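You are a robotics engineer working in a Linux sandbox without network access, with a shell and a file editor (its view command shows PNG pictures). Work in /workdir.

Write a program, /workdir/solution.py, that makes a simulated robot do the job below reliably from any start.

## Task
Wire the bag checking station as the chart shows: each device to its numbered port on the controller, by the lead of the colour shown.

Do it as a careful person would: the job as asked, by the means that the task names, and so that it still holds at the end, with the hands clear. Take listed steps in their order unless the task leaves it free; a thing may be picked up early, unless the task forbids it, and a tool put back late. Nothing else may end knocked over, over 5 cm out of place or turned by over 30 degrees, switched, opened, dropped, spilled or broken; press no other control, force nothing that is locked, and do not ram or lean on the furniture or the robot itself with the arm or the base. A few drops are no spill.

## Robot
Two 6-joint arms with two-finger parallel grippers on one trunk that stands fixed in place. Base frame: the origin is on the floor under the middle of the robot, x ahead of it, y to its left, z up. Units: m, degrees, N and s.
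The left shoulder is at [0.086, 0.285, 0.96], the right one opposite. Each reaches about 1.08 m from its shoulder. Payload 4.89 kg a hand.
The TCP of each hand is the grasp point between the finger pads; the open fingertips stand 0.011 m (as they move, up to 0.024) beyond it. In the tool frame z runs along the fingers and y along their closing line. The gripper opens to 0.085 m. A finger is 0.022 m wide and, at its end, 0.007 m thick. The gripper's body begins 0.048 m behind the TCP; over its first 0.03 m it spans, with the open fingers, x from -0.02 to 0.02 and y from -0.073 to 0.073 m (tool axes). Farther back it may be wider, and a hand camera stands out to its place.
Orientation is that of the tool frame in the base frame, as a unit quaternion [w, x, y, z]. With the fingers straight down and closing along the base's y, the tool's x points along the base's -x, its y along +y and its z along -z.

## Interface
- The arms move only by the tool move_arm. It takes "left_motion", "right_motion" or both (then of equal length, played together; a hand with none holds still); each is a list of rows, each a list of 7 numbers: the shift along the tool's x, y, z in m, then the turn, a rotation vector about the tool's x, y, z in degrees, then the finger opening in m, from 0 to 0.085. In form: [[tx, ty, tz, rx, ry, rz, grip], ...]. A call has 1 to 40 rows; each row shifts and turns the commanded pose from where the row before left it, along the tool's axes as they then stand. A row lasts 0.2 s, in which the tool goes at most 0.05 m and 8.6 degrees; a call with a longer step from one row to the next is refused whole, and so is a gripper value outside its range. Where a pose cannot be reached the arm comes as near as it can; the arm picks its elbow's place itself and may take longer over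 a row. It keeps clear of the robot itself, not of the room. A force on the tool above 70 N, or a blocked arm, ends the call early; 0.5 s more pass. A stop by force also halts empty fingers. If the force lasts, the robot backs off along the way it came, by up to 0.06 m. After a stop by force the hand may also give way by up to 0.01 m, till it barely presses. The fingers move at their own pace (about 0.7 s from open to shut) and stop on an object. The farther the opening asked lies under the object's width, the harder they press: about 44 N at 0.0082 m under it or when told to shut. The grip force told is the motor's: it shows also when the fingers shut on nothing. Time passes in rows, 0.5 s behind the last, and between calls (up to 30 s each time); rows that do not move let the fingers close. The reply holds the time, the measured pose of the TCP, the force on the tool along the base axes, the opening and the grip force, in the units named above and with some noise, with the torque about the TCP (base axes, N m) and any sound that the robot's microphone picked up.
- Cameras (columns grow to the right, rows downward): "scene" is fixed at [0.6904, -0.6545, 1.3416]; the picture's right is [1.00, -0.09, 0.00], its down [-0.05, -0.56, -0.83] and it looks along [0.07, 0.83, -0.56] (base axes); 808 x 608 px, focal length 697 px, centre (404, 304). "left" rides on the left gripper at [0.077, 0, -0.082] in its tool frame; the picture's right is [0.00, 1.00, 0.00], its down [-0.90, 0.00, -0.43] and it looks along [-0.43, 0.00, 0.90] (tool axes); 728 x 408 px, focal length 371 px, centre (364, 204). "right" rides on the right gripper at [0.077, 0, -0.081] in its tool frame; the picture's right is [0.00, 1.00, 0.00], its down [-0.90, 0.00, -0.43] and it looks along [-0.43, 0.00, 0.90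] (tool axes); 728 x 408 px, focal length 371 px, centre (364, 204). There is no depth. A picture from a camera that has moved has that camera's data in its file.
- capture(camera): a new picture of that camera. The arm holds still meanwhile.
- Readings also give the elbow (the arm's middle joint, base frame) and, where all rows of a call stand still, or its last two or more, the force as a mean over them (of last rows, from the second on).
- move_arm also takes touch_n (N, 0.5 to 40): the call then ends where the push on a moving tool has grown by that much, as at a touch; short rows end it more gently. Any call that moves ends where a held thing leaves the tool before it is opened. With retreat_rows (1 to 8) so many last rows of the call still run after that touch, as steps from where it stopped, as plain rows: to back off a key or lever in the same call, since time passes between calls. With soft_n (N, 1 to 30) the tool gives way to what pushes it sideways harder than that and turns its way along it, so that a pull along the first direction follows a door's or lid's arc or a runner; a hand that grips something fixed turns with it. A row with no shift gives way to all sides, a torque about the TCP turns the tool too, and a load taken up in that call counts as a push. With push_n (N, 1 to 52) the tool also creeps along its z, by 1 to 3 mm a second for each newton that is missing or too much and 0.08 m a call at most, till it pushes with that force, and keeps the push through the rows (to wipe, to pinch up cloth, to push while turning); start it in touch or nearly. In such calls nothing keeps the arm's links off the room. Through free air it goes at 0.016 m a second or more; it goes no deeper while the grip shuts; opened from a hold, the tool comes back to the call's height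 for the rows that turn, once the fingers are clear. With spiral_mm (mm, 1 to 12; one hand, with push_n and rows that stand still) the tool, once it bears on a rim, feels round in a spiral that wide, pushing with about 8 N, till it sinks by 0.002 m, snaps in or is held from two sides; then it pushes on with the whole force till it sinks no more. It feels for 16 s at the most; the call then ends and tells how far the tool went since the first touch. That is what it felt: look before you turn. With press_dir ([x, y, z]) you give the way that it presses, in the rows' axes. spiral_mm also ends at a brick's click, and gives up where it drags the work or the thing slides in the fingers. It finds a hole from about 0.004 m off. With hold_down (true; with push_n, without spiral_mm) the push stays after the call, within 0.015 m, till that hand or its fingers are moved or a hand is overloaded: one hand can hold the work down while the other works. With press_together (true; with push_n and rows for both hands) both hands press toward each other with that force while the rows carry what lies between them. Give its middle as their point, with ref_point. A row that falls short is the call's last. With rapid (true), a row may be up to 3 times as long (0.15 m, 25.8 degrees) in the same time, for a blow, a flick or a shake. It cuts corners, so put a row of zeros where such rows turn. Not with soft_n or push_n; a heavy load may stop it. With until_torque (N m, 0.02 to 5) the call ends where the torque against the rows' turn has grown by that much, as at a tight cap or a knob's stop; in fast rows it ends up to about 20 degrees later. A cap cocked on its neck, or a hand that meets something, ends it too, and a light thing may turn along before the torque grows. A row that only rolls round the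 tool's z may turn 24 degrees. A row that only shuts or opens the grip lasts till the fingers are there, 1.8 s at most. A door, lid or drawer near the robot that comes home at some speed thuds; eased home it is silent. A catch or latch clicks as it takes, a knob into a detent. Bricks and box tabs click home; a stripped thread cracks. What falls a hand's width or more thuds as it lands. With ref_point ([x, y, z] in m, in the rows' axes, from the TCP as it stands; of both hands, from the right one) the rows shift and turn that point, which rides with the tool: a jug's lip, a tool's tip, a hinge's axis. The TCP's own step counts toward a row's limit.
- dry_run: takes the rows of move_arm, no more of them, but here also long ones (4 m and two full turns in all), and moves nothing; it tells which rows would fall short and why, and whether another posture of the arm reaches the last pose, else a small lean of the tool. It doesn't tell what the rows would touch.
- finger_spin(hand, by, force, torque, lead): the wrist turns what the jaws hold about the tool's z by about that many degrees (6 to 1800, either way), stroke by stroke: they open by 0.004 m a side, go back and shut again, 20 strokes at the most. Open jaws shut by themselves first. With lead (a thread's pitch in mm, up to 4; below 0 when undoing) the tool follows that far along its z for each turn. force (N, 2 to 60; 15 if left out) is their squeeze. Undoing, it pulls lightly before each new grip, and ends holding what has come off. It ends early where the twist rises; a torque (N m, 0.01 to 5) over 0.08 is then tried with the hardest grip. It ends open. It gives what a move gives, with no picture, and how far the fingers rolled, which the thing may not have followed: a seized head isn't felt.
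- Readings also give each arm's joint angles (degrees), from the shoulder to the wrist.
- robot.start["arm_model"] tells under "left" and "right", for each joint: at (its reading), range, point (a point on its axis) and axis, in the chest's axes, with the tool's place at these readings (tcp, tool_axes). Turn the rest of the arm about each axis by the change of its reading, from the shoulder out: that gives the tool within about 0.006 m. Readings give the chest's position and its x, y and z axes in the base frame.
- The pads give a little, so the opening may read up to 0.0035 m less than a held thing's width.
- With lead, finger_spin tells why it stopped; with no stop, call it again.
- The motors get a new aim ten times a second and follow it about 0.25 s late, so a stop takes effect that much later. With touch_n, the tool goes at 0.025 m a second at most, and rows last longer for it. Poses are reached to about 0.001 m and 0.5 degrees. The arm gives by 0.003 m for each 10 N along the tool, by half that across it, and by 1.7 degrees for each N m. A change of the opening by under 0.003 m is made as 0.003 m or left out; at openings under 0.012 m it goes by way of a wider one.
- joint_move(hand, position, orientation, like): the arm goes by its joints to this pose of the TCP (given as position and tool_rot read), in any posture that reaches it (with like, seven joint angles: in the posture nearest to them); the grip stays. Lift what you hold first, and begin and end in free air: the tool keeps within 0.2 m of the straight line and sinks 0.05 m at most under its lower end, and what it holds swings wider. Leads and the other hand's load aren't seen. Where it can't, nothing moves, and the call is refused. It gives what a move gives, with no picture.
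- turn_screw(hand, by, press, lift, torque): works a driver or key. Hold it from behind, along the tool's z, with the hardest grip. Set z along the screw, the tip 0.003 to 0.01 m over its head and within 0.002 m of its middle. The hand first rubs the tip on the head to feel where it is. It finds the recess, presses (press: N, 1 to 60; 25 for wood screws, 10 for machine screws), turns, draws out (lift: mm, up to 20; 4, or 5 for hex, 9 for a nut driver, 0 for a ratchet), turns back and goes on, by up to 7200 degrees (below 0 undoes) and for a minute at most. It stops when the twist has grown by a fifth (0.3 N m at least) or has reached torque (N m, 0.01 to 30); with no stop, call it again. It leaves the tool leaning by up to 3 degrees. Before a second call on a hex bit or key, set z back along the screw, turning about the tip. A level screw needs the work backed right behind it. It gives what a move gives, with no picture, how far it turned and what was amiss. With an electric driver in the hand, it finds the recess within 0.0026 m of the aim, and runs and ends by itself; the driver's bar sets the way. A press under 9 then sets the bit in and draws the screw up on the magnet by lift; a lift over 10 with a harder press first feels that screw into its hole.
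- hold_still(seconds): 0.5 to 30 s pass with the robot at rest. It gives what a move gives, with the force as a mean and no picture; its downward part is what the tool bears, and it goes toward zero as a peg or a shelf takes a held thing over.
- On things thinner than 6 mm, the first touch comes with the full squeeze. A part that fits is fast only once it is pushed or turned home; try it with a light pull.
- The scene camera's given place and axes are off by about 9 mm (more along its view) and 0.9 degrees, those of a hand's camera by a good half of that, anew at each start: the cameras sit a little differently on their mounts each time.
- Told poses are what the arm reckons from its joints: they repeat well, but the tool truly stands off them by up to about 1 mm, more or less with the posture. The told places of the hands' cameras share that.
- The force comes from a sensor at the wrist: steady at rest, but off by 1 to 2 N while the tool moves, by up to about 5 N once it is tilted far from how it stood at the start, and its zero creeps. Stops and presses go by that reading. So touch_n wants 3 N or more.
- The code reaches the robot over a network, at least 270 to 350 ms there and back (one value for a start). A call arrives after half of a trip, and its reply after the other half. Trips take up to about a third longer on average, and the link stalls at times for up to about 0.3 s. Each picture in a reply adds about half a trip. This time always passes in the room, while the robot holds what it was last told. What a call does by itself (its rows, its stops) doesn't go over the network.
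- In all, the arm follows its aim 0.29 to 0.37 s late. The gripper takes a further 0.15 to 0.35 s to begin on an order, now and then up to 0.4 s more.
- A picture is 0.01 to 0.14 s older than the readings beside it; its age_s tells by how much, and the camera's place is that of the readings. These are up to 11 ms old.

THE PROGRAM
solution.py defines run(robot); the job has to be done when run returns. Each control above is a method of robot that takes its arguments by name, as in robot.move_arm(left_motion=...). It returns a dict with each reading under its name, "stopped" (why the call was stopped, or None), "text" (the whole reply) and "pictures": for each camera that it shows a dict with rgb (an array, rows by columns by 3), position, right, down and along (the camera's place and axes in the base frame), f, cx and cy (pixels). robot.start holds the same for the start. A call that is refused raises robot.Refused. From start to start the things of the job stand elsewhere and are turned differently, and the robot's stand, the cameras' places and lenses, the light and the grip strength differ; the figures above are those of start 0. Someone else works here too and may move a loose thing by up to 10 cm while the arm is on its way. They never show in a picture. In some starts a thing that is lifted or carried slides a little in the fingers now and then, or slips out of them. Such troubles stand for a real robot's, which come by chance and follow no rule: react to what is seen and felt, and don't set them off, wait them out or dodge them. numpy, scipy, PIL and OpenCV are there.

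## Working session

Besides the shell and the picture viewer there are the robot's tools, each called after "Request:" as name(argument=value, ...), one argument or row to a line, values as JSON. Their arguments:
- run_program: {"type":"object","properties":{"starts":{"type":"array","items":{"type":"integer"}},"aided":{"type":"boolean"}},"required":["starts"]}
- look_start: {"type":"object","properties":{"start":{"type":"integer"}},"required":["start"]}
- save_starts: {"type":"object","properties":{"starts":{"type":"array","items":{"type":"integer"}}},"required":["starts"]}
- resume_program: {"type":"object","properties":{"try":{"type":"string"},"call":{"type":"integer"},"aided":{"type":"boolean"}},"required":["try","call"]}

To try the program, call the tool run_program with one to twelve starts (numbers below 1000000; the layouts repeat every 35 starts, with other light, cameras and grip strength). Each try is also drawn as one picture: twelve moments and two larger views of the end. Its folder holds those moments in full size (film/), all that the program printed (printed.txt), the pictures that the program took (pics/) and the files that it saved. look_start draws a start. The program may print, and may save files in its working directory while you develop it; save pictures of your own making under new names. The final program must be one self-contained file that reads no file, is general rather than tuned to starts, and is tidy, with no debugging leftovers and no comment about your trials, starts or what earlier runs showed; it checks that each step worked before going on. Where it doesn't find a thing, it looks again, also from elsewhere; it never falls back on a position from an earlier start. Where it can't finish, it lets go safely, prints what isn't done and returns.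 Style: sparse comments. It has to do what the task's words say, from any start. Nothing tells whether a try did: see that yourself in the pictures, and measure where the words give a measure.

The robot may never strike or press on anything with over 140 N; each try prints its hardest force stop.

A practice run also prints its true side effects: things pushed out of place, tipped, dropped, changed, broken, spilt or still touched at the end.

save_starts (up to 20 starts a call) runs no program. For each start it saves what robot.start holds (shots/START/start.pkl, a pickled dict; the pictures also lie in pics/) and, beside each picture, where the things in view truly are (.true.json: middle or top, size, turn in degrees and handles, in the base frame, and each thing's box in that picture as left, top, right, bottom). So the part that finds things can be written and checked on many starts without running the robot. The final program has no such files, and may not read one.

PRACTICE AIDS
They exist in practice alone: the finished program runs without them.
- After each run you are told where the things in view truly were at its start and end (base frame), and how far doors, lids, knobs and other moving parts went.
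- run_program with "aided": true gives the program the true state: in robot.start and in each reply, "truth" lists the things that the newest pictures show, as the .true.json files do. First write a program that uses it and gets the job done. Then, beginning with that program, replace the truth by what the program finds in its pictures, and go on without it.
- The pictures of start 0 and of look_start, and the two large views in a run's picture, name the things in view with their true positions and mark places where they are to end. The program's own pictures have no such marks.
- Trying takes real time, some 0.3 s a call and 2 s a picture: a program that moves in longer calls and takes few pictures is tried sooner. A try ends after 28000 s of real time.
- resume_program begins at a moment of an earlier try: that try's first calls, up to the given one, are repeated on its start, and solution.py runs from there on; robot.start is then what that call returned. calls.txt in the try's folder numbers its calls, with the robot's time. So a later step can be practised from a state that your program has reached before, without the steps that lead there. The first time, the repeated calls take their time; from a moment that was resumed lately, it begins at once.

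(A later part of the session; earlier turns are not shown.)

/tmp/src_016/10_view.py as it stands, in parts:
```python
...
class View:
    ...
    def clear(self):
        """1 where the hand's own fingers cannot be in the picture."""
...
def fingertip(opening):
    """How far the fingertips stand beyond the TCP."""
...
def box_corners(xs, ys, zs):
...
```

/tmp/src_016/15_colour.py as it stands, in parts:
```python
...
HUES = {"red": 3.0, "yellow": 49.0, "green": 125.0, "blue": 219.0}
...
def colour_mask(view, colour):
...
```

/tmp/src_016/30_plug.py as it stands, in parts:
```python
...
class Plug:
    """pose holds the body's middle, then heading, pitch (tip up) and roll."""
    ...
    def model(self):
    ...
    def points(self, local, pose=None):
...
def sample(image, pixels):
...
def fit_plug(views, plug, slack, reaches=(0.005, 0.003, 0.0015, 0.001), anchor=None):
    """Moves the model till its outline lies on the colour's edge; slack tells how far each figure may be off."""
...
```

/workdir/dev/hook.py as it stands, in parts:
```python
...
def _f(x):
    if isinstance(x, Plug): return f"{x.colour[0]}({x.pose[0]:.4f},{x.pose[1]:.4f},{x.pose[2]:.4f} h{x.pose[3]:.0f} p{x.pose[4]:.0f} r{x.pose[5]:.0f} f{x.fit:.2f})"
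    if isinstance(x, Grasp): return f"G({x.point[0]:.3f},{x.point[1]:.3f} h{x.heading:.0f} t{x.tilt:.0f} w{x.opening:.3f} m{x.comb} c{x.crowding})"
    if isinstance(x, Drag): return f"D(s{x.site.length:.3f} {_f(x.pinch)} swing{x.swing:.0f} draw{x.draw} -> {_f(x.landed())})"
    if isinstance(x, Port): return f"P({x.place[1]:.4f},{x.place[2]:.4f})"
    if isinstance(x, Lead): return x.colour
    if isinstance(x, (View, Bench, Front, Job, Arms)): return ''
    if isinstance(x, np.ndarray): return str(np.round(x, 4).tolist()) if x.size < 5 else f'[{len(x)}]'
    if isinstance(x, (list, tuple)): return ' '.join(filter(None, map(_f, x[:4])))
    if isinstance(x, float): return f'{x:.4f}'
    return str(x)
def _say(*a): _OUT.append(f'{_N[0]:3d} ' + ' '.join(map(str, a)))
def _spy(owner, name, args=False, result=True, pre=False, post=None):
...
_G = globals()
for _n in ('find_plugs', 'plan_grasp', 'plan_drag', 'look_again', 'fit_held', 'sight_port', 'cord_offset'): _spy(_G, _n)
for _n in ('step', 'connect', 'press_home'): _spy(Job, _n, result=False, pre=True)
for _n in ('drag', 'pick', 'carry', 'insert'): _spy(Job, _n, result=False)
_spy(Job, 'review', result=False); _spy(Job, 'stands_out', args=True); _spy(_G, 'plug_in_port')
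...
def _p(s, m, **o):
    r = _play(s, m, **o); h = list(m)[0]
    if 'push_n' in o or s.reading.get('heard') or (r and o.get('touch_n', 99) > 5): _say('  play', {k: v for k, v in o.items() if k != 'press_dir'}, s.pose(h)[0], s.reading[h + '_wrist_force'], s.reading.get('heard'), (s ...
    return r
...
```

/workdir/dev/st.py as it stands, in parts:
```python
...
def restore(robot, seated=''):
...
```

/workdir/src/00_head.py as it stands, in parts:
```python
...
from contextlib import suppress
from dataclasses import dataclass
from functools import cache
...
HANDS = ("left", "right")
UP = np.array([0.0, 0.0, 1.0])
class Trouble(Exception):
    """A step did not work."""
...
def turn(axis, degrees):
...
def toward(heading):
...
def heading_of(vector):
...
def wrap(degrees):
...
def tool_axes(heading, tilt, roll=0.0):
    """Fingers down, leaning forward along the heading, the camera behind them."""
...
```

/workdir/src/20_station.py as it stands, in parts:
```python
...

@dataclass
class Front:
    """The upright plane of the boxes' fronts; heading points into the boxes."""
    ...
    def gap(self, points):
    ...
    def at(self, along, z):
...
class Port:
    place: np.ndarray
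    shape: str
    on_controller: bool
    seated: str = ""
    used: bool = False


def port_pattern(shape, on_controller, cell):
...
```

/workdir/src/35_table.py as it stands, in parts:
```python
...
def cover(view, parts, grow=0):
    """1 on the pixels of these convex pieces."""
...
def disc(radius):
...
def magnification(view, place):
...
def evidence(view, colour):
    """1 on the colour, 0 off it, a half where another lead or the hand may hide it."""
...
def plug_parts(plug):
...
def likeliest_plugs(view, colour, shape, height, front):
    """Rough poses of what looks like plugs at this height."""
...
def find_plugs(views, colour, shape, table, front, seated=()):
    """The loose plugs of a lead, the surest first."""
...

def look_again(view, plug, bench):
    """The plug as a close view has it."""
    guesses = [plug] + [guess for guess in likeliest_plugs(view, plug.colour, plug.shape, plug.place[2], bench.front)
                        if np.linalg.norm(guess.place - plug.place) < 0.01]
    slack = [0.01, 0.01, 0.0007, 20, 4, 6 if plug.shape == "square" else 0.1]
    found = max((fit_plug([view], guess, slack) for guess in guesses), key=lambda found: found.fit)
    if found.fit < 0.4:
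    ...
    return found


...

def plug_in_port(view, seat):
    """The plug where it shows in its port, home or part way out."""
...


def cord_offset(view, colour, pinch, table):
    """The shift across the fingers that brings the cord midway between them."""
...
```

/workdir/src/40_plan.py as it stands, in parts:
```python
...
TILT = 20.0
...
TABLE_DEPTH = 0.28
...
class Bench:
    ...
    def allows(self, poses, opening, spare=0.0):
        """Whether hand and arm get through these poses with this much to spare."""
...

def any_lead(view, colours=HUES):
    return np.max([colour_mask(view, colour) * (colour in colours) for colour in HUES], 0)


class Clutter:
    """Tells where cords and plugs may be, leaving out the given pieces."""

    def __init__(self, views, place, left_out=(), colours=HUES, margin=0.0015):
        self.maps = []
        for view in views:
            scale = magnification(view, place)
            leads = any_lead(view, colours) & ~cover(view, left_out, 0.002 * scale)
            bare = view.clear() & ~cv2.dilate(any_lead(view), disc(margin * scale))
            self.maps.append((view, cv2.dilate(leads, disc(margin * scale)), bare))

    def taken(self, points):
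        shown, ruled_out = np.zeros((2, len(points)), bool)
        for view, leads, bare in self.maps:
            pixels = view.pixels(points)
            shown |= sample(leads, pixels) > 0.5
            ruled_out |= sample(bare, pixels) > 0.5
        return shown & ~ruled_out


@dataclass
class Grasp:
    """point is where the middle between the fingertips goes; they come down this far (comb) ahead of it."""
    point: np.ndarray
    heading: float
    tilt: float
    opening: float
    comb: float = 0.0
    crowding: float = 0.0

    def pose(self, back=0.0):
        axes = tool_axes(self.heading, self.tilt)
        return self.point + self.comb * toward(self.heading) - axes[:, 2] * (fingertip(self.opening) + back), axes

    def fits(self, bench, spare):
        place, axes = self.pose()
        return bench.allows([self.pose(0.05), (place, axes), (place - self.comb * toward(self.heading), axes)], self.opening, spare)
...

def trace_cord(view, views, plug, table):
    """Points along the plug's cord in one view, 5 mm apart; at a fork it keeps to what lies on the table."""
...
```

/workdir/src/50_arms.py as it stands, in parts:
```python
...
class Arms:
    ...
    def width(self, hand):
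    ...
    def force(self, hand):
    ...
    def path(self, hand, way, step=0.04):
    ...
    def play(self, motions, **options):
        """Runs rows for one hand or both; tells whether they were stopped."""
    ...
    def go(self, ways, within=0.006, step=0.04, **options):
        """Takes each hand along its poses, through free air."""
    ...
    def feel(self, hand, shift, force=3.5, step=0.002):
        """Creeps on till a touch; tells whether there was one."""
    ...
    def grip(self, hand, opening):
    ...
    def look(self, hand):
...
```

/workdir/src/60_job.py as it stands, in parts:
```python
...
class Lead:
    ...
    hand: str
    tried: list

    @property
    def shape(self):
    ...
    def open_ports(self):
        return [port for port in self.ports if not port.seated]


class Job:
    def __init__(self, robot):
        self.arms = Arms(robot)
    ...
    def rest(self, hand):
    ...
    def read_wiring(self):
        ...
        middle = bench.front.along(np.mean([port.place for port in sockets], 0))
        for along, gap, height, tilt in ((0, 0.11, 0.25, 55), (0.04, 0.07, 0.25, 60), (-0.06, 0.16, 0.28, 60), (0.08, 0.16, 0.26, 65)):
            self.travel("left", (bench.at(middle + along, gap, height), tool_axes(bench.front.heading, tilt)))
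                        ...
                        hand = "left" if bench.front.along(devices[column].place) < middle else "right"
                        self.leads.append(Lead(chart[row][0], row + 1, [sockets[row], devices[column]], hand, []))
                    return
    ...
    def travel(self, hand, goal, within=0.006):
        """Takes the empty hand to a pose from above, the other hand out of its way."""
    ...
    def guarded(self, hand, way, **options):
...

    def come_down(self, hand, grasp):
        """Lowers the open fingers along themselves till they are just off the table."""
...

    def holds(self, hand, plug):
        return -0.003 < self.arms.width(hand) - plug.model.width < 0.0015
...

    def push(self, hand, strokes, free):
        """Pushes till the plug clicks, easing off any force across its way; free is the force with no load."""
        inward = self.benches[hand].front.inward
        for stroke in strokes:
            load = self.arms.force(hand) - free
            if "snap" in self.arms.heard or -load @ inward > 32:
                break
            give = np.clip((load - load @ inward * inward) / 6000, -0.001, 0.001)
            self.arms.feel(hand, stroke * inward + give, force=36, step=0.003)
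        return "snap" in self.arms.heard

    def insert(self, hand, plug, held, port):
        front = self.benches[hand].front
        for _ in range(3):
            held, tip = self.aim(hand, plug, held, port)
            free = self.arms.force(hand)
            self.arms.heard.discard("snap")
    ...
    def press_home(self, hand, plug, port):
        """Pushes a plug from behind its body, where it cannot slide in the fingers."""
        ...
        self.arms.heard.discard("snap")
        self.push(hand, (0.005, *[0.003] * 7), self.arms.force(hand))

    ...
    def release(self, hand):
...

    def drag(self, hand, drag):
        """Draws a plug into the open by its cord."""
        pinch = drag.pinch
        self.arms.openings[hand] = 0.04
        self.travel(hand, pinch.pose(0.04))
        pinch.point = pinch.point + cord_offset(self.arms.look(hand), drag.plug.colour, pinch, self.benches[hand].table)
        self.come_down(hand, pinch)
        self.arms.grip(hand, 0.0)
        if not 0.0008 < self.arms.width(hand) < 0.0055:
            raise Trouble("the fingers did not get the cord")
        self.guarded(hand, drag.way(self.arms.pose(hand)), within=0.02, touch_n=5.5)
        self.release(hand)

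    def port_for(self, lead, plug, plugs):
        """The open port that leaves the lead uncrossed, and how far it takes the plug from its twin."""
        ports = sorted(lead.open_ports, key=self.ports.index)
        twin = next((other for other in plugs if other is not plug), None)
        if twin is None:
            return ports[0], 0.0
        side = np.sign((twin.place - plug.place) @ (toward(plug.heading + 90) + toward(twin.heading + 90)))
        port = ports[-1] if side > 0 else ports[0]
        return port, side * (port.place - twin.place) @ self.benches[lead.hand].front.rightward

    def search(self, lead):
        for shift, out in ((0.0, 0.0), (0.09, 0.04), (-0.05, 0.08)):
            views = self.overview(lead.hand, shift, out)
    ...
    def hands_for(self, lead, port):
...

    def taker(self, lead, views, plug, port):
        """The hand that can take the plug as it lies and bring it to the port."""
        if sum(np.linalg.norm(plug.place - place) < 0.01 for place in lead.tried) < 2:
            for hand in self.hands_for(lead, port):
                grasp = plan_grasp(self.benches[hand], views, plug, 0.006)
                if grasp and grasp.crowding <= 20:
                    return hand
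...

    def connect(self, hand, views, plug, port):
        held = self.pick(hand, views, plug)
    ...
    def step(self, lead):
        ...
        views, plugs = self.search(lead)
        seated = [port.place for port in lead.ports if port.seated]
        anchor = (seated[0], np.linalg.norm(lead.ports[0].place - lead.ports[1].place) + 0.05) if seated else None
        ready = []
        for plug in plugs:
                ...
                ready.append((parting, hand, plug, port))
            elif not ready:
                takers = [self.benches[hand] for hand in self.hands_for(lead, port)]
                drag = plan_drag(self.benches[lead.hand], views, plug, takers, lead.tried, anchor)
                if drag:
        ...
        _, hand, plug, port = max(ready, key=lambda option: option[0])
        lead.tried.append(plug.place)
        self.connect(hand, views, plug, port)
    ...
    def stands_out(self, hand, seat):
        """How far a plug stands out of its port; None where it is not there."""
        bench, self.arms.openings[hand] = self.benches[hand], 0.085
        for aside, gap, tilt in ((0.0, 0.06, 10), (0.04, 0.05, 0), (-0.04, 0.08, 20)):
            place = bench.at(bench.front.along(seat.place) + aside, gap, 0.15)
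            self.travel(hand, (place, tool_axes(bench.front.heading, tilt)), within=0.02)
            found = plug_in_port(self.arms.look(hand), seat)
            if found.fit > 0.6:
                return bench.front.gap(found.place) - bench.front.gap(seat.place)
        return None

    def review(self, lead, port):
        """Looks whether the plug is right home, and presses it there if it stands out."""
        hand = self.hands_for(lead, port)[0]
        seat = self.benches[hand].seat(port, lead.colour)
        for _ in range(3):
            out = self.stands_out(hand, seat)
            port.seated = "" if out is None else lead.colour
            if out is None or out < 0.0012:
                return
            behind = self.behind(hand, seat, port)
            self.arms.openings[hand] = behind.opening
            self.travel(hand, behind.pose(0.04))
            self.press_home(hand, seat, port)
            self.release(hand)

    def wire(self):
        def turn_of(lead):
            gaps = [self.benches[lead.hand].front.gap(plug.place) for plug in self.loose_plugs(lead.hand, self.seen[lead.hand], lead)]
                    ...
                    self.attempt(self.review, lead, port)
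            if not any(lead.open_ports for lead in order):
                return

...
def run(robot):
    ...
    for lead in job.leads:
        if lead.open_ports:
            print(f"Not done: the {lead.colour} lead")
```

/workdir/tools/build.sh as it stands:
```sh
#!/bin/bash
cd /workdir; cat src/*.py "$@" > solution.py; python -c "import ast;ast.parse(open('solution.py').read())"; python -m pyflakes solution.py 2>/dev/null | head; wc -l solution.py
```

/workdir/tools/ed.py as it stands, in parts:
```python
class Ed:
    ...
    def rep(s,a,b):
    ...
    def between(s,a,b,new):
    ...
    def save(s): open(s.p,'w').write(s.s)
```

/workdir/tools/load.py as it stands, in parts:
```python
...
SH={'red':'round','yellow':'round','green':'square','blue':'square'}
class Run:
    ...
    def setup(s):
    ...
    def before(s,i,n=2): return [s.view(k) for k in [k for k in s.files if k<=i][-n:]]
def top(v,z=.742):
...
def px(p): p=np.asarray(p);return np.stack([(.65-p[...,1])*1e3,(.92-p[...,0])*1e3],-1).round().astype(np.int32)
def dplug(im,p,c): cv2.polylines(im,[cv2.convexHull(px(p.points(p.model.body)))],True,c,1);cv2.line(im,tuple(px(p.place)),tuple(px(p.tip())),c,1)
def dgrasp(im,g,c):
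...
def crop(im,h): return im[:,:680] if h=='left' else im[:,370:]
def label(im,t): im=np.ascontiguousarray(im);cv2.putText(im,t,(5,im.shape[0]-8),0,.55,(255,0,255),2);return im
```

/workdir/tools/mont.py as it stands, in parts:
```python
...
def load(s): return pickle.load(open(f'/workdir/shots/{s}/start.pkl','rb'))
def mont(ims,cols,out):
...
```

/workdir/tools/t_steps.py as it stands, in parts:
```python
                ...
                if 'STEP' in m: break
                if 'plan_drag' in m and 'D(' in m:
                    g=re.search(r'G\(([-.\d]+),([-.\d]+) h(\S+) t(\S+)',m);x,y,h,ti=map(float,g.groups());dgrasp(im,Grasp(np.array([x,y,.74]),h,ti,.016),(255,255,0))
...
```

```bash
cd /workdir; python tools/mkst.py 021_start66; cat > dev/e11.py <<'E'

def run(robot):
    job = restore(robot); A = job.arms; hand = min(HANDS, key=lambda h: A.pose(h)[0][2]); X = np.array([1.0, 0, 0])
    x0 = A.pose(hand)[0].copy(); print(Rotation.from_matrix(A.pose(hand)[1] @ tool_axes(0, 20).T).as_rotvec(degrees=True).round(1), A.reading[hand + '_ft_torque'])
    def step(d, r=(0,0,0)):
        R = A.pose(hand)[1]
        A.play({hand: [np.r_[np.array(d) @ R, np.array(r) @ R, 0].tolist(), [0.0] * 7]})
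        print(f"{r}{np.round((A.pose(hand)[0]-x0)*1e3,1)}{A.force(hand)}{A.reading.get('heard') or ''}")
    for r in ((0,0,3), (0,0,-6), (0,0,3), (0,3,0), (0,-6,0), (0,3,0), (4,0,0), (-8,0,0)):
        if 'snap' not in A.heard: step(0.0005 * X, r)
E
tools/build.sh dev/st.py dev/e11.py
```

```text
1620 solution.py
```

Request:
resume_program(
  try="021_start66",
  call=122,
)

```text
start 66: the program ran to its end; ended at 260 s after 5 calls; force stops 0; side effects: check red lead b is still touched; picture: runs/024_start66/film.png
truly, at the start (base frame, m): blue lead middle [0.696, 0.3, 0.743]; blue plug middle [0.681, 0.164, 0.747], turned -176.0 degrees; blue plug middle [0.729, 0.167, 0.747], turned -176.0 degrees; yellow lead middle [0.704, -0.203, 0.744]; yellow plug middle [0.67, -0.045, 0.747], turned 4.0 degrees; yellow plug middle [0.697, -0.037, 0.747], turned 8.0 degrees; red lead middle [0.855, 0.295, 0.743]; red plug middle [0.8, 0.156, 0.747], turned 144.0 degrees; red plug middle [0.839, 0.128, 0.747], turned 144.0 degrees; green lead middle [0.737, -0.094, 0.743]; green plug middle [0.766, 0.04, 0.747], turned -22.0 degrees; green plug middle [0.81, 0.02, 0.747], turned -22.0 degrees
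truly, at the end (base frame, m): blue lead middle [0.696, 0.3, 0.743]; blue plug middle [0.681, 0.164, 0.747], turned -176.0 degrees; blue plug middle [0.729, 0.167, 0.747], turned -176.0 degrees; yellow lead middle [0.663, -0.181, 0.744]; yellow plug middle [0.655, -0.03, 0.747], turned -15.0 degrees; yellow plug middle [0.677, -0.01, 0.748], turned -2.0 degrees; red lead middle [0.674, 0.422, 0.75]; red plug middle [0.733, 0.265, 0.747], turned -168.0 degrees; red plug middle [0.871, 0.455, 0.778], turned -90.0 degrees; green lead middle [0.744, -0.048, 0.758]; green plug middle [0.872, 0.035, 0.779], turned -90.0 degrees; green plug middle [0.872, -0.095, 0.778], turned -90.0 degrees; wiring chart middle [1.148, 0.106, 0.873], turned -92.0 degrees; cracked wheel middle [0.771, -0.64, 0.824], turned -90.0 degrees
[-0.1  4.7 -0. ] [0.11, 0.57, 0.06]
(0, 0, 3)[ 0.4 -1.1 -0.1][-29.2  -3.5   2.9]
(0, 0, -6)[0.7 1.  0. ][-29.1   3.    2. ]
(0, 0, 3)[ 1.6 -0.1 -0.4][-26.3   0.2   1.6]
(0, 3, 0)[ 3.3  0.  -0.1][-24.   -0.2   2.6]
(0, -6, 0)[ 3.6 -0.1 -2.9][-21.2  -1.2  -3.5]snap
```

Request:
resume_program(
  try="021_start66",
  call=314,
)

```text
start 66: the program ran to its end; ended at 660 s after 8 calls; force stops 0; side effects: check yellow lead b is still touched; picture: runs/025_start66/film.png
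truly, at the start (base frame, m): blue lead middle [0.696, 0.3, 0.743]; blue plug middle [0.681, 0.164, 0.747], turned -176.0 degrees; blue plug middle [0.729, 0.167, 0.747], turned -176.0 degrees; yellow lead middle [0.704, -0.203, 0.744]; yellow plug middle [0.67, -0.045, 0.747], turned 4.0 degrees; yellow plug middle [0.697, -0.037, 0.747], turned 8.0 degrees; red lead middle [0.855, 0.295, 0.743]; red plug middle [0.8, 0.156, 0.747], turned 144.0 degrees; red plug middle [0.839, 0.128, 0.747], turned 144.0 degrees; green lead middle [0.737, -0.094, 0.743]; green plug middle [0.766, 0.04, 0.747], turned -22.0 degrees; green plug middle [0.81, 0.02, 0.747], turned -22.0 degrees
truly, at the end (base frame, m): blue lead middle [0.78, 0.097, 0.745]; blue plug middle [0.707, -0.002, 0.747], turned -50.0 degrees; blue plug middle [0.805, -0.039, 0.747], turned 14.0 degrees; yellow lead middle [0.697, -0.228, 0.749]; yellow plug middle [0.843, -0.171, 0.747], turned -86.0 degrees; yellow plug middle [0.87, -0.235, 0.778], turned -89.0 degrees; red lead middle [0.739, 0.26, 0.754]; red plug middle [0.87, 0.085, 0.779], turned -90.0 degrees; red plug middle [0.865, 0.455, 0.776], turned -89.0 degrees; green lead middle [0.746, -0.049, 0.758]; green plug middle [0.869, 0.032, 0.778], turned -81.0 degrees; green plug middle [0.872, -0.095, 0.778], turned -90.0 degrees; new wheel middle [0.905, -0.415, 0.752], turned -90.0 degrees; wiring chart middle [1.148, 0.106, 0.873], turned -92.0 degrees
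[ 0.1  2.2 -0.1] [-0.05, 0.49, -0.03]
(0, 0, 3)[ 0.3 -0.3 -0.5][-17.2   0.9  -1.3]
(0, 0, -6)[ 1.1  0.  -0.6][-17.6   2.2  -2.1]
(0, 0, 3)[ 1.4 -0.7 -0.5][-17.3   0.8   0.7]
(0, 3, 0)[ 2.5 -0.2  0.6][-17.2   1.    0.9]
(0, -6, 0)[ 0.6 -0.1 -1.3][-21.6   0.7   1.1]
(0, 3, 0)[ 1.7 -0.2 -0.4][-22.6   2.1   0.3]
(4, 0, 0)[ 1.7 -1.4 -0.1][-24.5  -0.9  -0.1]
(-8, 0, 0)[ 1.6  1.  -0.6][-26.    5.2   0.3]
```

```bash
cd /workdir; python - <<'E'
import re,glob,numpy as np
rows=[]
for f in sorted(glob.glob('runs/021_*/trace.txt')):
    L=open(f).read().split('\n')
    for i,l in enumerate(L):
        m=re.search(r'fit_held\s+-> (\w)\(\S+ h(\S+) p(\S+) r\S+ f([\d.]+)',l)
        if m and 'sight_port' in L[i+1]:
            F=[];snap=False;sp=False;z=[]
            for k in L[i+2:i+14]:
                if 'grip' in k or 'fit_held' in k: break
                snap|='snap' in k; sp|='spiral' in k
                g=re.search(r'feel.*F\[(\S+), (\S+), (\S+)\]',k)
                if g: F.append(-float(g[1]));z.append((float(g[2]),float(g[3])))
            rows.append((f[14:16],m[1],float(m[3]),snap,sp,max(F),z[min(1,len(z)-1)]))
for s in sorted({r[0] for r in rows}):
    print(s,' '.join(f"{r[1]}{r[2]:+.0f}/{r[5]:.0f}{'' if r[3] else '!'}{'S' if r[4] else ''}" for r in rows if r[0]==s))
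for c in ('rd','sq'):
    p=np.array([r[2] for r in rows if (r[1] in 'ry')==(c=='rd')]);print(c,np.median(p),np.percentile(p,[10,90]))
print(np.percentile([r[6] for r in rows],[5,25,50,75,95],axis=0))
E
```

```text
41 g+3/19 g+2/17 r+1/16 r+2/9 b+1/17 b+1/8 y+3/14 y+3/15
49 g+1/11 g-0/17 r+1/17 r+0/19 b+1/18 b+1/10 y-8/25! y+3/17
50 g+1/16 g+1/15 r+1/9 r+1/10 b+0/16 b+1/19 y+2/14 y+1/9
54 b+2/23 g+1/15 g+4/16 r+2/16 r+2/10 y+1/16 y+1/9 b+4/29!
55 r+1/10 r+1/14 g+1/16 g+1/16 b+0/9 b+1/11 y+3/14 y+1/15
57 r+2/10 r+1/10 g+1/14 g+1/16 b+1/17 b+2/20 y-0/9 y+2/17
59 g+1/17 g+1/18 r+0/9 r+2/14 b+1/16 b+0/14 y+1/10 y+2/9
62 g+2/7 g+1/15 r+1/16 r+1/10 b+1/23 b+1/20 y+2/10 y+1/8
64 g+1/16 g-0/20 r+0/16 r-0/10 b+7/18 b+3/17 y+2/16 y-1/10
66 g+2/18 g+1/20 r+3/28! r+1/12 y+1/30! y+4/27!
67 g+0/16 g+1/18 b+1/10 b+1/21 y+2/14 y+5/28!
rd 1.0 [0. 3.]
sq 1.0 [0.  2.9]
[[-1.785 -3.185]
 [-0.725 -1.5  ]
 [-0.1   -0.5  ]
 [ 0.4    0.725]
 [ 2.04   1.8  ]]
```

```bash
cd /workdir; python - <<'E'
import sys; sys.path.insert(0,'tools')
from ed import Ed
e=Ed('src/35_table.py')
e.between('def look_again','def plug_in_port','''def look_again(view, plug, front):
    """The plug as a close view has it."""
    guesses = [plug] + [guess for guess in likeliest_plugs(view, plug.colour, plug.shape, plug.place[2], front)
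                        if np.linalg.norm(guess.place - plug.place) < 0.01 and abs(wrap(guess.heading - plug.heading)) < 45]
    slack = [0.01, 0.01, 0.0007, 20, 4, 6 if plug.shape == "square" else 0.1]
    found = max((fit_plug([view], guess, slack) for guess in guesses), key=lambda found: found.fit)
    if found.fit < 0.4 or np.linalg.norm(found.place - plug.place) > 0.008:
        raise Trouble("the plug is no longer where it was")
    return found


def fit_held(view, plug, held):
    """The plug between the fingers, which may have slid or swung in them; a swing too small to be seen well is none."""
    place, axes = view.tool
    heading = heading_of(axes[:, 1]) - 90
    pitch = np.degrees(np.arctan2(axes[:, 2] @ toward(heading), -axes[2, 2])) - TILT
    best = None
    for slide, swing in ((0, 0), (0.006, 0), (-0.006, 0), (0, 20), (0, -20)):
        middle = place + axes @ held + slide * toward(heading)
        guess = Plug(plug.colour, plug.shape, np.r_[middle, heading, pitch + swing, 0])
        found = fit_plug([view], guess, [0.003, 0.002, 0.003, 1, 6, 1], reaches=(0.004, 0.002, 0.001, 0.001))
        if best is None or found.fit > best.fit + 0.03:
            best = found
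        if best.fit > 0.9:
            break
    if best.fit < 0.5:
        raise Trouble("the plug does not sit well in the fingers")
    if -4 < best.pose[4] - pitch < 6:
        best.pose[4] = pitch
        best = fit_plug([view], best, [0.003, 0.002, 0.003, 1, 0.1, 1], reaches=(0.001, 0.001))
    return best


''').save()

e=Ed('src/40_plan.py')
e.between('def any_lead','def trace_cord','''def any_lead(view, colours=HUES):
    return np.max([colour_mask(view, colour) * (colour in colours) for colour in HUES], 0)


class Clutter:
    """Tells where leads may be, leaving out the given pieces of the own one and what is thinner than thickness."""

    def __init__(self, views, place, own=None, left_out=(), colours=HUES, margin=0.0015, thickness=0.0):
        self.maps = []
        for view in views:
            scale = magnification(view, place)
            thick = cv2.morphologyEx(any_lead(view), cv2.MORPH_OPEN, disc(thickness / 2 * scale))
            leads = any_lead(view, colours) & thick & ~(any_lead(view, [own]) & cover(view, left_out, 0.002 * scale))
            grown = disc(margin * scale)
            self.maps.append((view, cv2.dilate(leads, grown), view.clear() & ~cv2.dilate(thick, grown)))

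    def taken(self, points):
        shown, ruled_out = np.zeros((2, len(points)), bool)
        for view, leads, bare in self.maps:
            pixels = view.pixels(points)
            shown |= sample(leads, pixels) > 0.5
            ruled_out |= sample(bare, pixels) > 0.5
        return shown & ~ruled_out

    def footprint(self, bench, place):
        """What is taken round a place, as a search tree on the table's plane."""
        grid = box_corners(np.arange(-0.2, 0.2, 0.004), np.arange(-0.2, 0.2, 0.004), np.arange(0.002, 0.04, 0.005))
        grid += place * [1, 1, 0] + bench.table * UP
        grid = grid[bench.front.gap(grid) > 0]
        return cKDTree(grid[self.taken(grid), :2])


@dataclass
class Grasp:
    """point is where the middle between the fingertips goes."""
    point: np.ndarray
    heading: float
    tilt: float
    opening: float
    crowding: float = 0.0

    def pose(self, back=0.0):
        axes = tool_axes(self.heading, self.tilt)
        return self.point - axes[:, 2] * (fingertip(self.opening) + back), axes

    def fits(self, bench, spare):
        return bench.allows([self.pose(0.05), self.pose()], self.opening, spare)

    def swept(self, left, right):
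        """Points that the fingers pass as they come down and shut on a thing reaching this far to each side."""
        outer = self.opening / 2 + 0.007
        across = np.r_[np.arange(-outer, -right, 0.0015), np.arange(outer, left, -0.0015)]
        local = box_corners(np.linspace(-0.011, 0.011, 9), across, np.arange(0, -0.045, -0.002))
        return self.point + local @ self.pose()[1].T


def plug_grasp(plug, play=0.008, shift=0.0):
    """A hold from which the plug can be pushed in, with this play on each side of it."""
    return Grasp(plug.place + turn("z", plug.heading) @ [-0.002, shift, -0.002], plug.heading, TILT, plug.model.width + 2 * play)


def plan_grasp(bench, views, plug, spare):
    """The least crowded way to take the plug for pushing it in, if there is a free one."""
    clutter, half = Clutter(views, plug.place, plug.colour, plug_parts(plug)[:2]), plug.model.width / 2
    over = box_corners(np.arange(-0.012, 0.027, 0.002), (-0.002, 0.002), (0.006, 0.009, 0.012))
    under = box_corners(np.arange(-0.013, 0.01, 0.001), (-half - 0.001, -half, half, half + 0.001), (-0.005, -0.003))
    grasps = []
    for play, shift in ((0.008, 0), (0.006, 0), (0.006, 0.003), (0.006, -0.003), (0.004, 0), (0.004, 0.0015), (0.004, -0.0015)):
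        grasp = plug_grasp(plug, play, shift)
        passed = [grasp.swept(half - shift + 0.002, half + shift + 0.002), plug.points(over), plug.points(under)]
        grasp.crowding = clutter.taken(np.vstack(passed)).sum()
        if grasp.crowding <= 20 and grasp.fits(bench, spare):
            grasps.append(grasp)
    return min(grasps, key=lambda grasp: max(grasp.crowding, 3), default=None)


def plug_holds(bench, views, plug):
    """Ways to lift the plug just to lay it elsewhere, the fingertips above the cords on the table."""
    parts, half = plug_parts(plug)[:2], plug.model.width / 2
    cords, plugs = (Clutter(views, plug.place, plug.colour, parts, thickness=thickness) for thickness in (0.0, 0.01))
    holds = []
    for about, tilt, along in product((0, 180), (0.0, 15.0, 30.0), (0.0, 0.008, -0.008)):
        heading, middle = wrap(plug.heading + about), plug.points([along, 0, 0]) * [1, 1, 0]
        point = middle + 0.006 * (tilt > 0) * toward(heading) + (bench.table + 0.0042 + 0.011 * np.sin(np.radians(tilt))) * UP
        hold = Grasp(point, heading, tilt, plug.model.width + 0.009)
        if hold.fits(bench, 0.003):
            swept = hold.swept(half + 0.002, half + 0.002)
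            over = plug.points(box_corners(along + np.arange(-0.011, 0.0111, 0.001), (-0.002, 0, 0.002), (0.007, 0.01)))
            hold.crowding = (cords.taken(swept[swept[:, 2] > bench.table + 0.009]).sum() + 10 * plugs.taken(swept).sum()
                             + 10 * cords.taken(over).sum() + tilt + 2000 * abs(along) + abs(heading) / 6)
            holds.append(hold)
    return sorted(holds, key=lambda hold: hold.crowding)


''')
e.between('@dataclass\nclass Site',None,'''def cord_pieces(cord):
    return [point + box_corners(*[(-0.003, 0.003)] * 3) for point in cord]


@dataclass
class Site:
    """A place on a cord: how much cord runs to the plug, how much of that is slack, and the ways to pinch it."""
    place: np.ndarray
    length: float
    slack: float
    pinches: list
    cost: float


def cord_sites(bench, views, lead, cord):
    """Where the cord lies on the table and can be pinched."""
    sites = []
    for k in range(4, len(cord) - 2, 2):
        stretch, tries = cord[k - 2:k + 3], lead.tries("drag", cord[k], 0.02)
        if tries > 1 or bench.front.gap(cord[k]) > TABLE_DEPTH - 0.015 or any(
                sample(evidence(view, lead.colour), view.pixels(stretch)).mean() < -0.1 for view in views):
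            continue
        along, pinches = heading_of(stretch[-1] - stretch[0]), []
        for tilt, heading in product((0.0, 15.0, 30.0), sorted((along, wrap(along + 180)), key=abs)):
            point = cord[k] + 0.0075 * (tilt > 0) * toward(heading) + (0.011 * np.sin(np.radians(tilt)) - 0.0015) * UP
            pinch = Grasp(point, heading, tilt, 0.016)
            if bench.room(pinch.pose(), pinch.opening) > 0.006:
                pinches.append(pinch)
        if pinches:
            clutter = Clutter(views, cord[k], lead.colour, cord_pieces(cord[max(0, k - 8):k + 9]), margin=0.001)
            crowding = clutter.taken(pinches[0].swept(0.003, 0.003)).sum()
            slack = 0.005 * k - np.linalg.norm(cord[k] - cord[0])
            cost = 0.005 * k + 2 * slack + 0.004 * min(crowding, 200) + 0.3 * tries + 0.001 * pinches[0].tilt
            sites.append(Site(cord[k], 0.005 * k, slack, pinches, cost))
    chosen = []
    for site in sorted(sites, key=lambda site: site.cost):
        if len(chosen) < 4 and all(abs(site.length - other.length) > 0.025 for other in chosen):
            site.pinches = [pinch for pinch in site.pinches if pinch.fits(bench, 0.005)]
            chosen += [site] * bool(site.pinches)
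    return chosen


@dataclass
class Drag:
    """The pinched cord is lifted, swung round its plug and drawn away from it."""
    plug: Plug
    site: Site
    swing: float
    draw: float
    pinches: list

    @property
    def arm(self):
        return (self.site.place - self.plug.place) * [1, 1, 0]

    def shift(self, swing, draw):
        return turn("z", swing) @ self.arm * (1 + draw / np.linalg.norm(self.arm)) - self.arm

    def end(self):
        return self.site.place + self.shift(self.swing, self.draw + self.site.slack / 2)

    def way(self, pose):
        lift, draw = np.clip(0.35 * self.site.length, 0.015, 0.09), self.draw + self.site.slack / 2
        short = lift ** 2 / (2 * np.linalg.norm(self.arm))
        stages = [(0, 0, 0.012), *((swing, -short, lift) for swing in np.linspace(0, self.swing, 4)),
                  (self.swing, draw - short, lift), (self.swing, draw, 0.015)]
        return [(self.site.place + self.shift(swing, out) + turn("z", swing) @ (pose[0] - self.site.place) + up * UP,
                 turn("z", swing) @ pose[1]) for swing, out, up in stages]

    def landed(self, part=1.0):
        """The plug afterwards, if it makes this part of the turn."""
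        way = turn("z", self.swing) @ self.arm / np.linalg.norm(self.arm)
        trailing = wrap(heading_of(-self.arm) - self.plug.heading) * min(1.0, self.site.length / 0.15)
        heading = wrap(self.plug.heading + part * (self.swing + trailing))
        return Plug(self.plug.colour, self.plug.shape, np.r_[self.plug.place + self.draw * way, heading, 0, 0])


@dataclass
class Lift:
    """The plug itself is lifted and laid down elsewhere."""
    plug: Plug
    shift: np.ndarray
    swing: float
    pinches: list

    def way(self, pose):
        return [(self.plug.place + part * self.shift + turn("z", part * self.swing) @ (pose[0] - self.plug.place) + up * UP,
                 turn("z", part * self.swing) @ pose[1]) for part, up in ((0, 0.045), (0.5, 0.045), (1, 0.045), (1, 0.0005))]

    def landed(self):
        heading = wrap(self.plug.heading + self.swing)
        return Plug(self.plug.colour, self.plug.shape, np.r_[self.plug.place + self.shift, heading, 0, 0])


class Remedies:
    """The ways to get a plug that cannot be taken as it lies into the open, each with a cost."""

    def __init__(self, bench, views, lead, plug):
        self.bench, self.views, self.lead, self.plug = bench, views, lead, plug
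        self.cord = max((trace_cord(view, views, plug, bench.table) for view in views), key=len)
        wired = {port.seated for port in bench.ports} - {plug.colour}
        self.wired, self.others, self.own = (
            Clutter(views, plug.place, plug.colour, plug_parts(plug) + cord_pieces(self.cord[:24]), colours).footprint(bench, plug.place)
            for colours in (wired, set(HUES) - {plug.colour}, [plug.colour]))

    def overdrawn(self, place, goal, length):
        """Whether a place this far along the cord cannot go to the goal because the lead's other end is plugged in."""
        ports = self.lead.ports
        sure = max(np.linalg.norm(ports[0].place - ports[1].place) + 0.05, 0.005 * len(self.cord) - 0.05) - length
        return any(port.seated and np.linalg.norm(goal - port.place) > max(sure, np.linalg.norm(place - port.place)) for port in ports)

    def landing(self, landed, floppy):
        line = landed.points(np.outer((-0.025, -0.012, 0, 0.012, 0.026), [1, 0, 0]))[:, :2]
        others, own = (max(0.0, 1 - tree.query(line)[0].min() / 0.03) for tree in (self.others, self.own))
        return ((0.6 - 0.3 * floppy) * others + 0.6 * (1 - floppy) * own + 0.004 * max(0.0, abs(landed.heading) - 100)
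                + 8 * max(0.0, self.bench.front.gap(landed.place) - TABLE_DEPTH + 0.06) + 12 * max(0.0, 0.03 - self.room(landed)))

    def room(self, landed):
        return self.bench.room(plug_grasp(landed).pose(), 0.032)

    def drags(self):
        for site, swing, draw in product(cord_sites(self.bench, self.views, self.lead, self.cord),
                                         np.arange(-90, 91, 15.0), (0.03, 0.05, 0.07, 0.09, 0.12)):
            drag = Drag(self.plug, site, swing, draw, site.pinches)
            end, landed, floppy = drag.end(), drag.landed(), min(1.0, site.length / 0.2)
            if self.bench.front.gap(end) < TABLE_DEPTH + 0.01 and not self.overdrawn(site.place, end, site.length):
                passed = [self.cord[:round(site.length / 0.005)], np.linspace(self.plug.place, landed.place, 25),
                          np.linspace(site.place, end, 25)]
                snags = sum(self.wired.query(line[:, :2])[0].min() < 0.004 for line in passed)
                yield (site.cost + 0.3 * snags + 0.5 * np.linalg.norm(end - site.place) + self.landing(landed, floppy)
                       + 0.003 * floppy * max(0.0, abs(swing) - 45) + 12 * max(0.0, 0.015 - self.room(drag.landed(1 - 0.6 * floppy)))), drag

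    def lifts(self):
        plug, tries = self.plug, self.lead.tries("lift", self.plug.place)
        holds = plug_holds(self.bench, self.views, plug) if tries < 3 else []
        holds = holds[2 * tries:] or holds
        holds = [hold for hold in holds if hold.crowding < holds[0].crowding + 30]
        tail = self.cord[20] if len(self.cord) > 20 else plug.points([-0.125, 0, 0])
        steps = np.arange(-0.12, 0.121, 0.015)
        for x, y, swing in product(steps, steps, (-40, 0, 40)) if holds else ():
            shift = np.array([x, y, 0.0])
            lift = Lift(plug, shift, wrap(heading_of(plug.place + shift - tail) - plug.heading) + swing, holds)
            backward = np.linalg.norm(plug.place - tail) - np.linalg.norm(plug.place + shift - tail)
            if (0.02 < np.hypot(x, y) < 0.15 and self.bench.front.gap(plug.place + shift) > 0.05
                    and not self.overdrawn(plug.place, plug.place + shift, 0.0)):
                yield (0.001 * holds[0].crowding + 0.3 * tries + np.hypot(x, y) + 3 * max(0.0, backward) + 0.002 * abs(swing)
                       + 0.0005 * abs(lift.swing) + self.landing(lift.landed(), 0.0)), lift

    def best(self, takers):
        """The cheapest remedy that the arm has room for, with one pinch; after it one of the takers should get the plug."""
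        least, best = np.inf, None
        for cost, remedy in sorted([*self.drags(), *self.lifts()], key=lambda item: item[0]):
            if cost < least:
                cost += 0.4 * (not any(plug_grasp(remedy.landed()).fits(taker, 0.006) for taker in takers))
            for pinch in remedy.pinches:
                if cost < least and self.bench.allows(remedy.way(pinch.pose()), pinch.opening, 0.003):
                    least, best = cost, replace(remedy, pinches=[pinch])
        return best
''').save()

e=Ed('src/00_head.py').rep('from dataclasses import dataclass','from dataclasses import dataclass, field, replace').save()
e=Ed('src/20_station.py').rep('''    used: bool = False
''','''    used: bool = False
    home: bool = False
''').save()

e=Ed('src/60_job.py')
e.rep('''    tried: list

''','''    tried: list = field(default_factory=list)

''').rep('''        return [port for port in self.ports if not port.seated]
''','''        return [port for port in self.ports if not port.seated]

    def tries(self, kind, place, within=0.01):
        return sum(done == kind and np.linalg.norm((place - there)[:2]) < within for done, there in self.tried)
''').rep("hand, []))","hand))")
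e.rep("((0, 0.11, 0.25, 55), (0.04, 0.07, 0.25, 60), (-0.06, 0.16, 0.28, 60), (0.08, 0.16, 0.26, 65))",
      "((0, 0.01, 0.32, 40), (0.06, 0.0, 0.36, 35), (-0.05, -0.03, 0.33, 33), (0.02, 0.11, 0.28, 52))")
e.between('    def come_down','    def holds','''    def close_look(self, hand, plug, grasp):
        self.arms.openings[hand] = 0.04
        self.travel(hand, grasp.pose(0.045))
        view = self.arms.look(hand)
        return view, look_again(view, plug, self.benches[hand].front)

    def come_down(self, hand, grasp, beyond):
        """Lowers the open fingers along themselves, at most this far beyond the grasp; tells whether they touched."""
        self.arms.openings[hand] = grasp.opening
        self.guarded(hand, [grasp.pose(0.022)], within=0.0018)
        place, axes = self.arms.pose(hand)
        touched = self.arms.feel(hand, ((grasp.pose()[0] - place) @ axes[:, 2] + beyond) * axes[:, 2], step=0.003)
        if self.arms.pose(hand)[0][2] > grasp.pose()[0][2] + 0.005:
            raise Trouble("the fingers came down on something")
        return touched

    def pick(self, hand, views, plug):
        bench = self.benches[hand]
        plug.pose[2] += bench.table - self.benches[views[0].hand].table
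        near, plug = self.close_look(hand, plug, plug_grasp(plug))
        grasp = plan_grasp(bench, [*views, near], plug, 0.002)
        if grasp is None:
            raise Trouble("there is no room to take the plug")
        if self.come_down(hand, grasp, 0.005):
            place, axes = self.arms.pose(hand)
            self.arms.go({hand: [(place + 0.001 * UP, axes)]})
        self.arms.grip(hand, 0.0)
        if not self.holds(hand, plug):
            raise Trouble("the fingers did not get the plug")
        place, axes = self.arms.pose(hand)
        return (plug.place - place) @ axes * [1, 0, 1]

''')
e.between('    def push','    def insert','''    def push(self, hand, strokes, free):
        """Pushes till the plug snaps, easing off any force across its way and rocking it if it binds.

        free is the force with no load."""
        inward = self.benches[hand].front.inward
        rocking = [turn(axis, degrees) for axis, degrees in product("yz", (-3, 6, -3))]
        for stroke, rock in [*((stroke, np.eye(3)) for stroke in strokes), *((0.001, rock) for rock in rocking * 2)]:
            if "snap" in self.arms.heard:
                return True
            (place, axes), load = self.arms.pose(hand), self.arms.force(hand) - free
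            give = np.clip((load - load @ inward * inward) / 6000, -0.001, 0.001)
            goal = (place + stroke * inward * (-load @ inward < 28) + give, rock @ axes)
            self.arms.play({hand: self.arms.rows(hand, [goal], 0.003)}, touch_n=36)
        return "snap" in self.arms.heard

''')
e.rep("(0.005, *[0.003] * 7)","(0.005, *[0.003] * 5)")
e.between('    def drag','    def port_for','''    def drag(self, hand, drag):
        """Draws a plug into the open by its cord."""
        pinch = drag.pinches[0]
        self.arms.openings[hand] = 0.04
        self.travel(hand, pinch.pose(0.04))
        offset = cord_offset(self.arms.look(hand), drag.plug.colour, pinch, self.benches[hand].table)
        self.come_down(hand, replace(pinch, point=pinch.point + offset), 0.005)
        self.arms.grip(hand, 0.0)
        if not 0.0008 < self.arms.width(hand) < 0.0055:
            raise Trouble("the fingers did not get the cord")
        self.guarded(hand, drag.way(self.arms.pose(hand)), within=0.02, touch_n=5.5)
        self.release(hand)

    def lift(self, hand, lift):
        """Lays a plug in the open."""
        hold = lift.pinches[0]
        _, plug = self.close_look(hand, lift.plug, hold)
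        self.come_down(hand, replace(hold, point=hold.point + (plug.place - lift.plug.place) * [1, 1, 0]), 0.0)
        self.arms.grip(hand, 0.0)
        if not -0.005 < self.arms.width(hand) - plug.model.width < 0.003:
            raise Trouble("the fingers did not get the plug")
        self.guarded(hand, lift.way(self.arms.pose(hand)), within=0.02, touch_n=5.5)
        self.release(hand)

''')
e.between('    def taker','    def connect','''    def taker(self, lead, views, plug, port):
        """The hand that can take the plug as it lies and bring it to the port."""
        hands = self.hands_for(lead, port) if lead.tries("pick", plug.place) < 2 else []
        return next((hand for hand in hands if plan_grasp(self.benches[hand], views, plug, 0.006)), None)

''')
e.between('        seated = [port.place for port in lead.ports','        ready = []','')
e.between('                drag = plan_drag','        if not ready','''                remedy = Remedies(self.benches[lead.hand], views, lead, plug).best(takers)
                if isinstance(remedy, Drag):
                    lead.tried.append(("drag", remedy.site.place))
                    return self.drag(lead.hand, remedy)
                if isinstance(remedy, Lift):
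                    lead.tried.append(("lift", plug.place))
                    return self.lift(lead.hand, remedy)
''')
e.rep("lead.tried.append(plug.place)",'lead.tried.append(("pick", plug.place))')
e.between('        for aside, gap, tilt in ((0.0, 0.06','    def wire','''        for aside, gap, tilt in ((0.0, 0.06, 10), (0.04, 0.05, 0), (-0.04, 0.08, 20)):
            pose = bench.at(bench.front.along(seat.place) + aside, gap, 0.15), tool_axes(bench.front.heading, tilt)
            if aside == 0 or bench.allows([pose], 0.085, 0.005):
                self.travel(hand, pose, within=0.02)
                found = plug_in_port(self.arms.look(hand), seat)
                if found.fit > 0.6:
                    return bench.front.gap(found.place) - bench.front.gap(seat.place)
        return None

    def review(self, lead, port):
        """Looks whether the plug is right home, and presses it there if it stands out."""
        hand, port.home = self.hands_for(lead, port)[0], False
        seat = self.benches[hand].seat(port, lead.colour)
        for presses_left in (2, 1, 0):
            out = self.stands_out(hand, seat)
            port.seated, port.home = ("", False) if out is None else (lead.colour, out < 0.0013)
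            if port.home or not port.seated or not presses_left:
                return
            behind = self.behind(hand, seat, port)
            self.arms.openings[hand] = behind.opening
            self.travel(hand, behind.pose(0.04))
            self.press_home(hand, seat, port)
            self.release(hand)

''')
e.rep("            if not any(lead.open_ports for lead in order):\n","            if all(port.home for port in self.ports):\n")
e.rep("        if lead.open_ports:\n            print","        if not all(port.home for port in lead.ports):\n            print")
e.save()

e=Ed('dev/hook.py')
e.rep(" m{x.comb} c{x.crowding})"," c{x.crowding:.0f})").rep("{_f(x.pinch)}","{_f(x.pinches[0])}")
e.rep("    if isinstance(x, Port)","    if isinstance(x, Lift): return f\"L({_f(x.pinches[0])} swing{x.swing:.0f} draw0 -> {_f(x.landed())})\"\n    if isinstance(x, Port)")
e.rep("Front, Job, Arms))","Front, Job, Arms, Remedies))").rep("'plan_drag', ","").rep("for _n in ('drag', ","_spy(Remedies, 'best')\nfor _n in ('lift', 'drag', ")
e.rep("(r and o.get('touch_n', 99) > 5)","o.get('touch_n') == 36 or (r and o.get('touch_n', 99) > 5)")
e.rep("_say('  play', {k: v for k, v in o.items() if k != 'press_dir'},","_say('  play', 'spiral' if 'push_n' in o else o.get('touch_n'),")
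e.save()
E
sed -i 's/plan_drag/best/g' tools/tr.sh; sed -i "s/'plan_drag' in m and 'D(' in m/' best ' in m and 'G(' in m/" tools/t_steps.py; sed -i 's/, \[\])/)/g' tools/mkst.py
cat > tools/t_plan.py <<'E'
# t_plan.py run:call:colour[:seated port digits[:which plug]]
exec(open('/workdir/tools/load.py').read())
ims=[];PORTS={'red':(4,0),'blue':(2,1),'yellow':(3,7),'green':(5,6)}
for a in sys.argv[1:]:
    run,n,col,*rest=a.split(':');R=Run(run).setup();vs=R.before(int(n),3);vs=[vs[1],vs[0],vs[2]];h=vs[0].hand;b=R.benches[h];t0=time.time()
    for c,ks in PORTS.items():
        for k in ks:
            if rest and str(k) in rest[0]: R.ports[k].seated=c
    lead=Lead(col,1,[R.ports[k] for k in PORTS[col]],h)
    im=top(vs[0])
    P=sorted(find_plugs(vs,col,SH[col],b.table,b.front,[b.seat(p,col) for p in lead.ports if p.seated]),key=lambda p:b.front.gap(p.place));p=P[int(rest[1]) if len(rest)>1 else 0]
    dplug(im,p,(255,255,255));g=plan_grasp(b,vs,p,.006)
    if g: dgrasp(im,g,(0,0,0))
    M=Remedies(b,vs,lead,p);cv2.polylines(im,[px(M.cord)],False,(0,255,255),1)
    D=M.best([b]);t1=time.time()-t0
    print(a,'grasp',g and g.crowding,'drag %.2f lift %.2f'%(min([c for c,_ in M.drags()],default=9),min([c for c,_ in M.lifts()],default=9)),D and (type(D).__name__,round(D.pinches[0].heading),D.pinches[0].tilt,round(D.pinches[0].crowding),round(float(D.swing))),round(t1,1))
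    if D: dgrasp(im,D.pinches[0],(255,255,0));dplug(im,D.landed(),(255,128,0));cv2.polylines(im,[px([w[0]+w[1][:,2]*.024 for w in D.way(D.pinches[0].pose())])],False,(255,128,0),1)
    ims+=[label(crop(im,h)[:330],a[9:])]
mont(ims,2,'/workdir/view/a.png')
E
tools/build.sh dev/hook.py; grep -m1 -B2 "no way" runs/021_start67/trace.txt | cut -c1-150; python tools/t_plan.py 021_start66:94:red:56 021_start66:140:red:560 021_start66:182:red:560 021_start66:204:blue:5604:1 021_start67:140:red:56 021_start54:214:yellow:25604 021_start41:156:red:564 021_start54:50:blue
```

```text
1750 solution.py
140   plan_grasp  -> None 
140   plan_drag  -> None 
140   !! step no way to take a plug was found
021_start66:94:red:56 grasp None drag 0.49 lift 0.22 ('Lift', 53, 30.0, 39, 39) 1.2
021_start66:140:red:560 grasp None drag 0.38 lift 0.70 ('Drag', -43, 0.0, 0, 0) 1.1
021_start66:182:red:560 grasp None drag 0.22 lift 0.22 ('Lift', 90, 0.0, 106, 58) 1.2
021_start66:204:blue:5604:1 grasp None drag 1.05 lift 0.52 ('Lift', 6, 0.0, 271, -77) 1.4
021_start67:140:red:56 grasp None drag 9.00 lift 9.00 None 0.9
021_start54:214:yellow:25604 grasp None drag 9.00 lift 9.00 None 0.4
021_start41:156:red:564 grasp None drag 0.12 lift 0.35 ('Drag', 23, 0.0, 0, 0) 1.1
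021_start54:50:blue grasp None drag 9.00 lift 9.00 None 0.8
```

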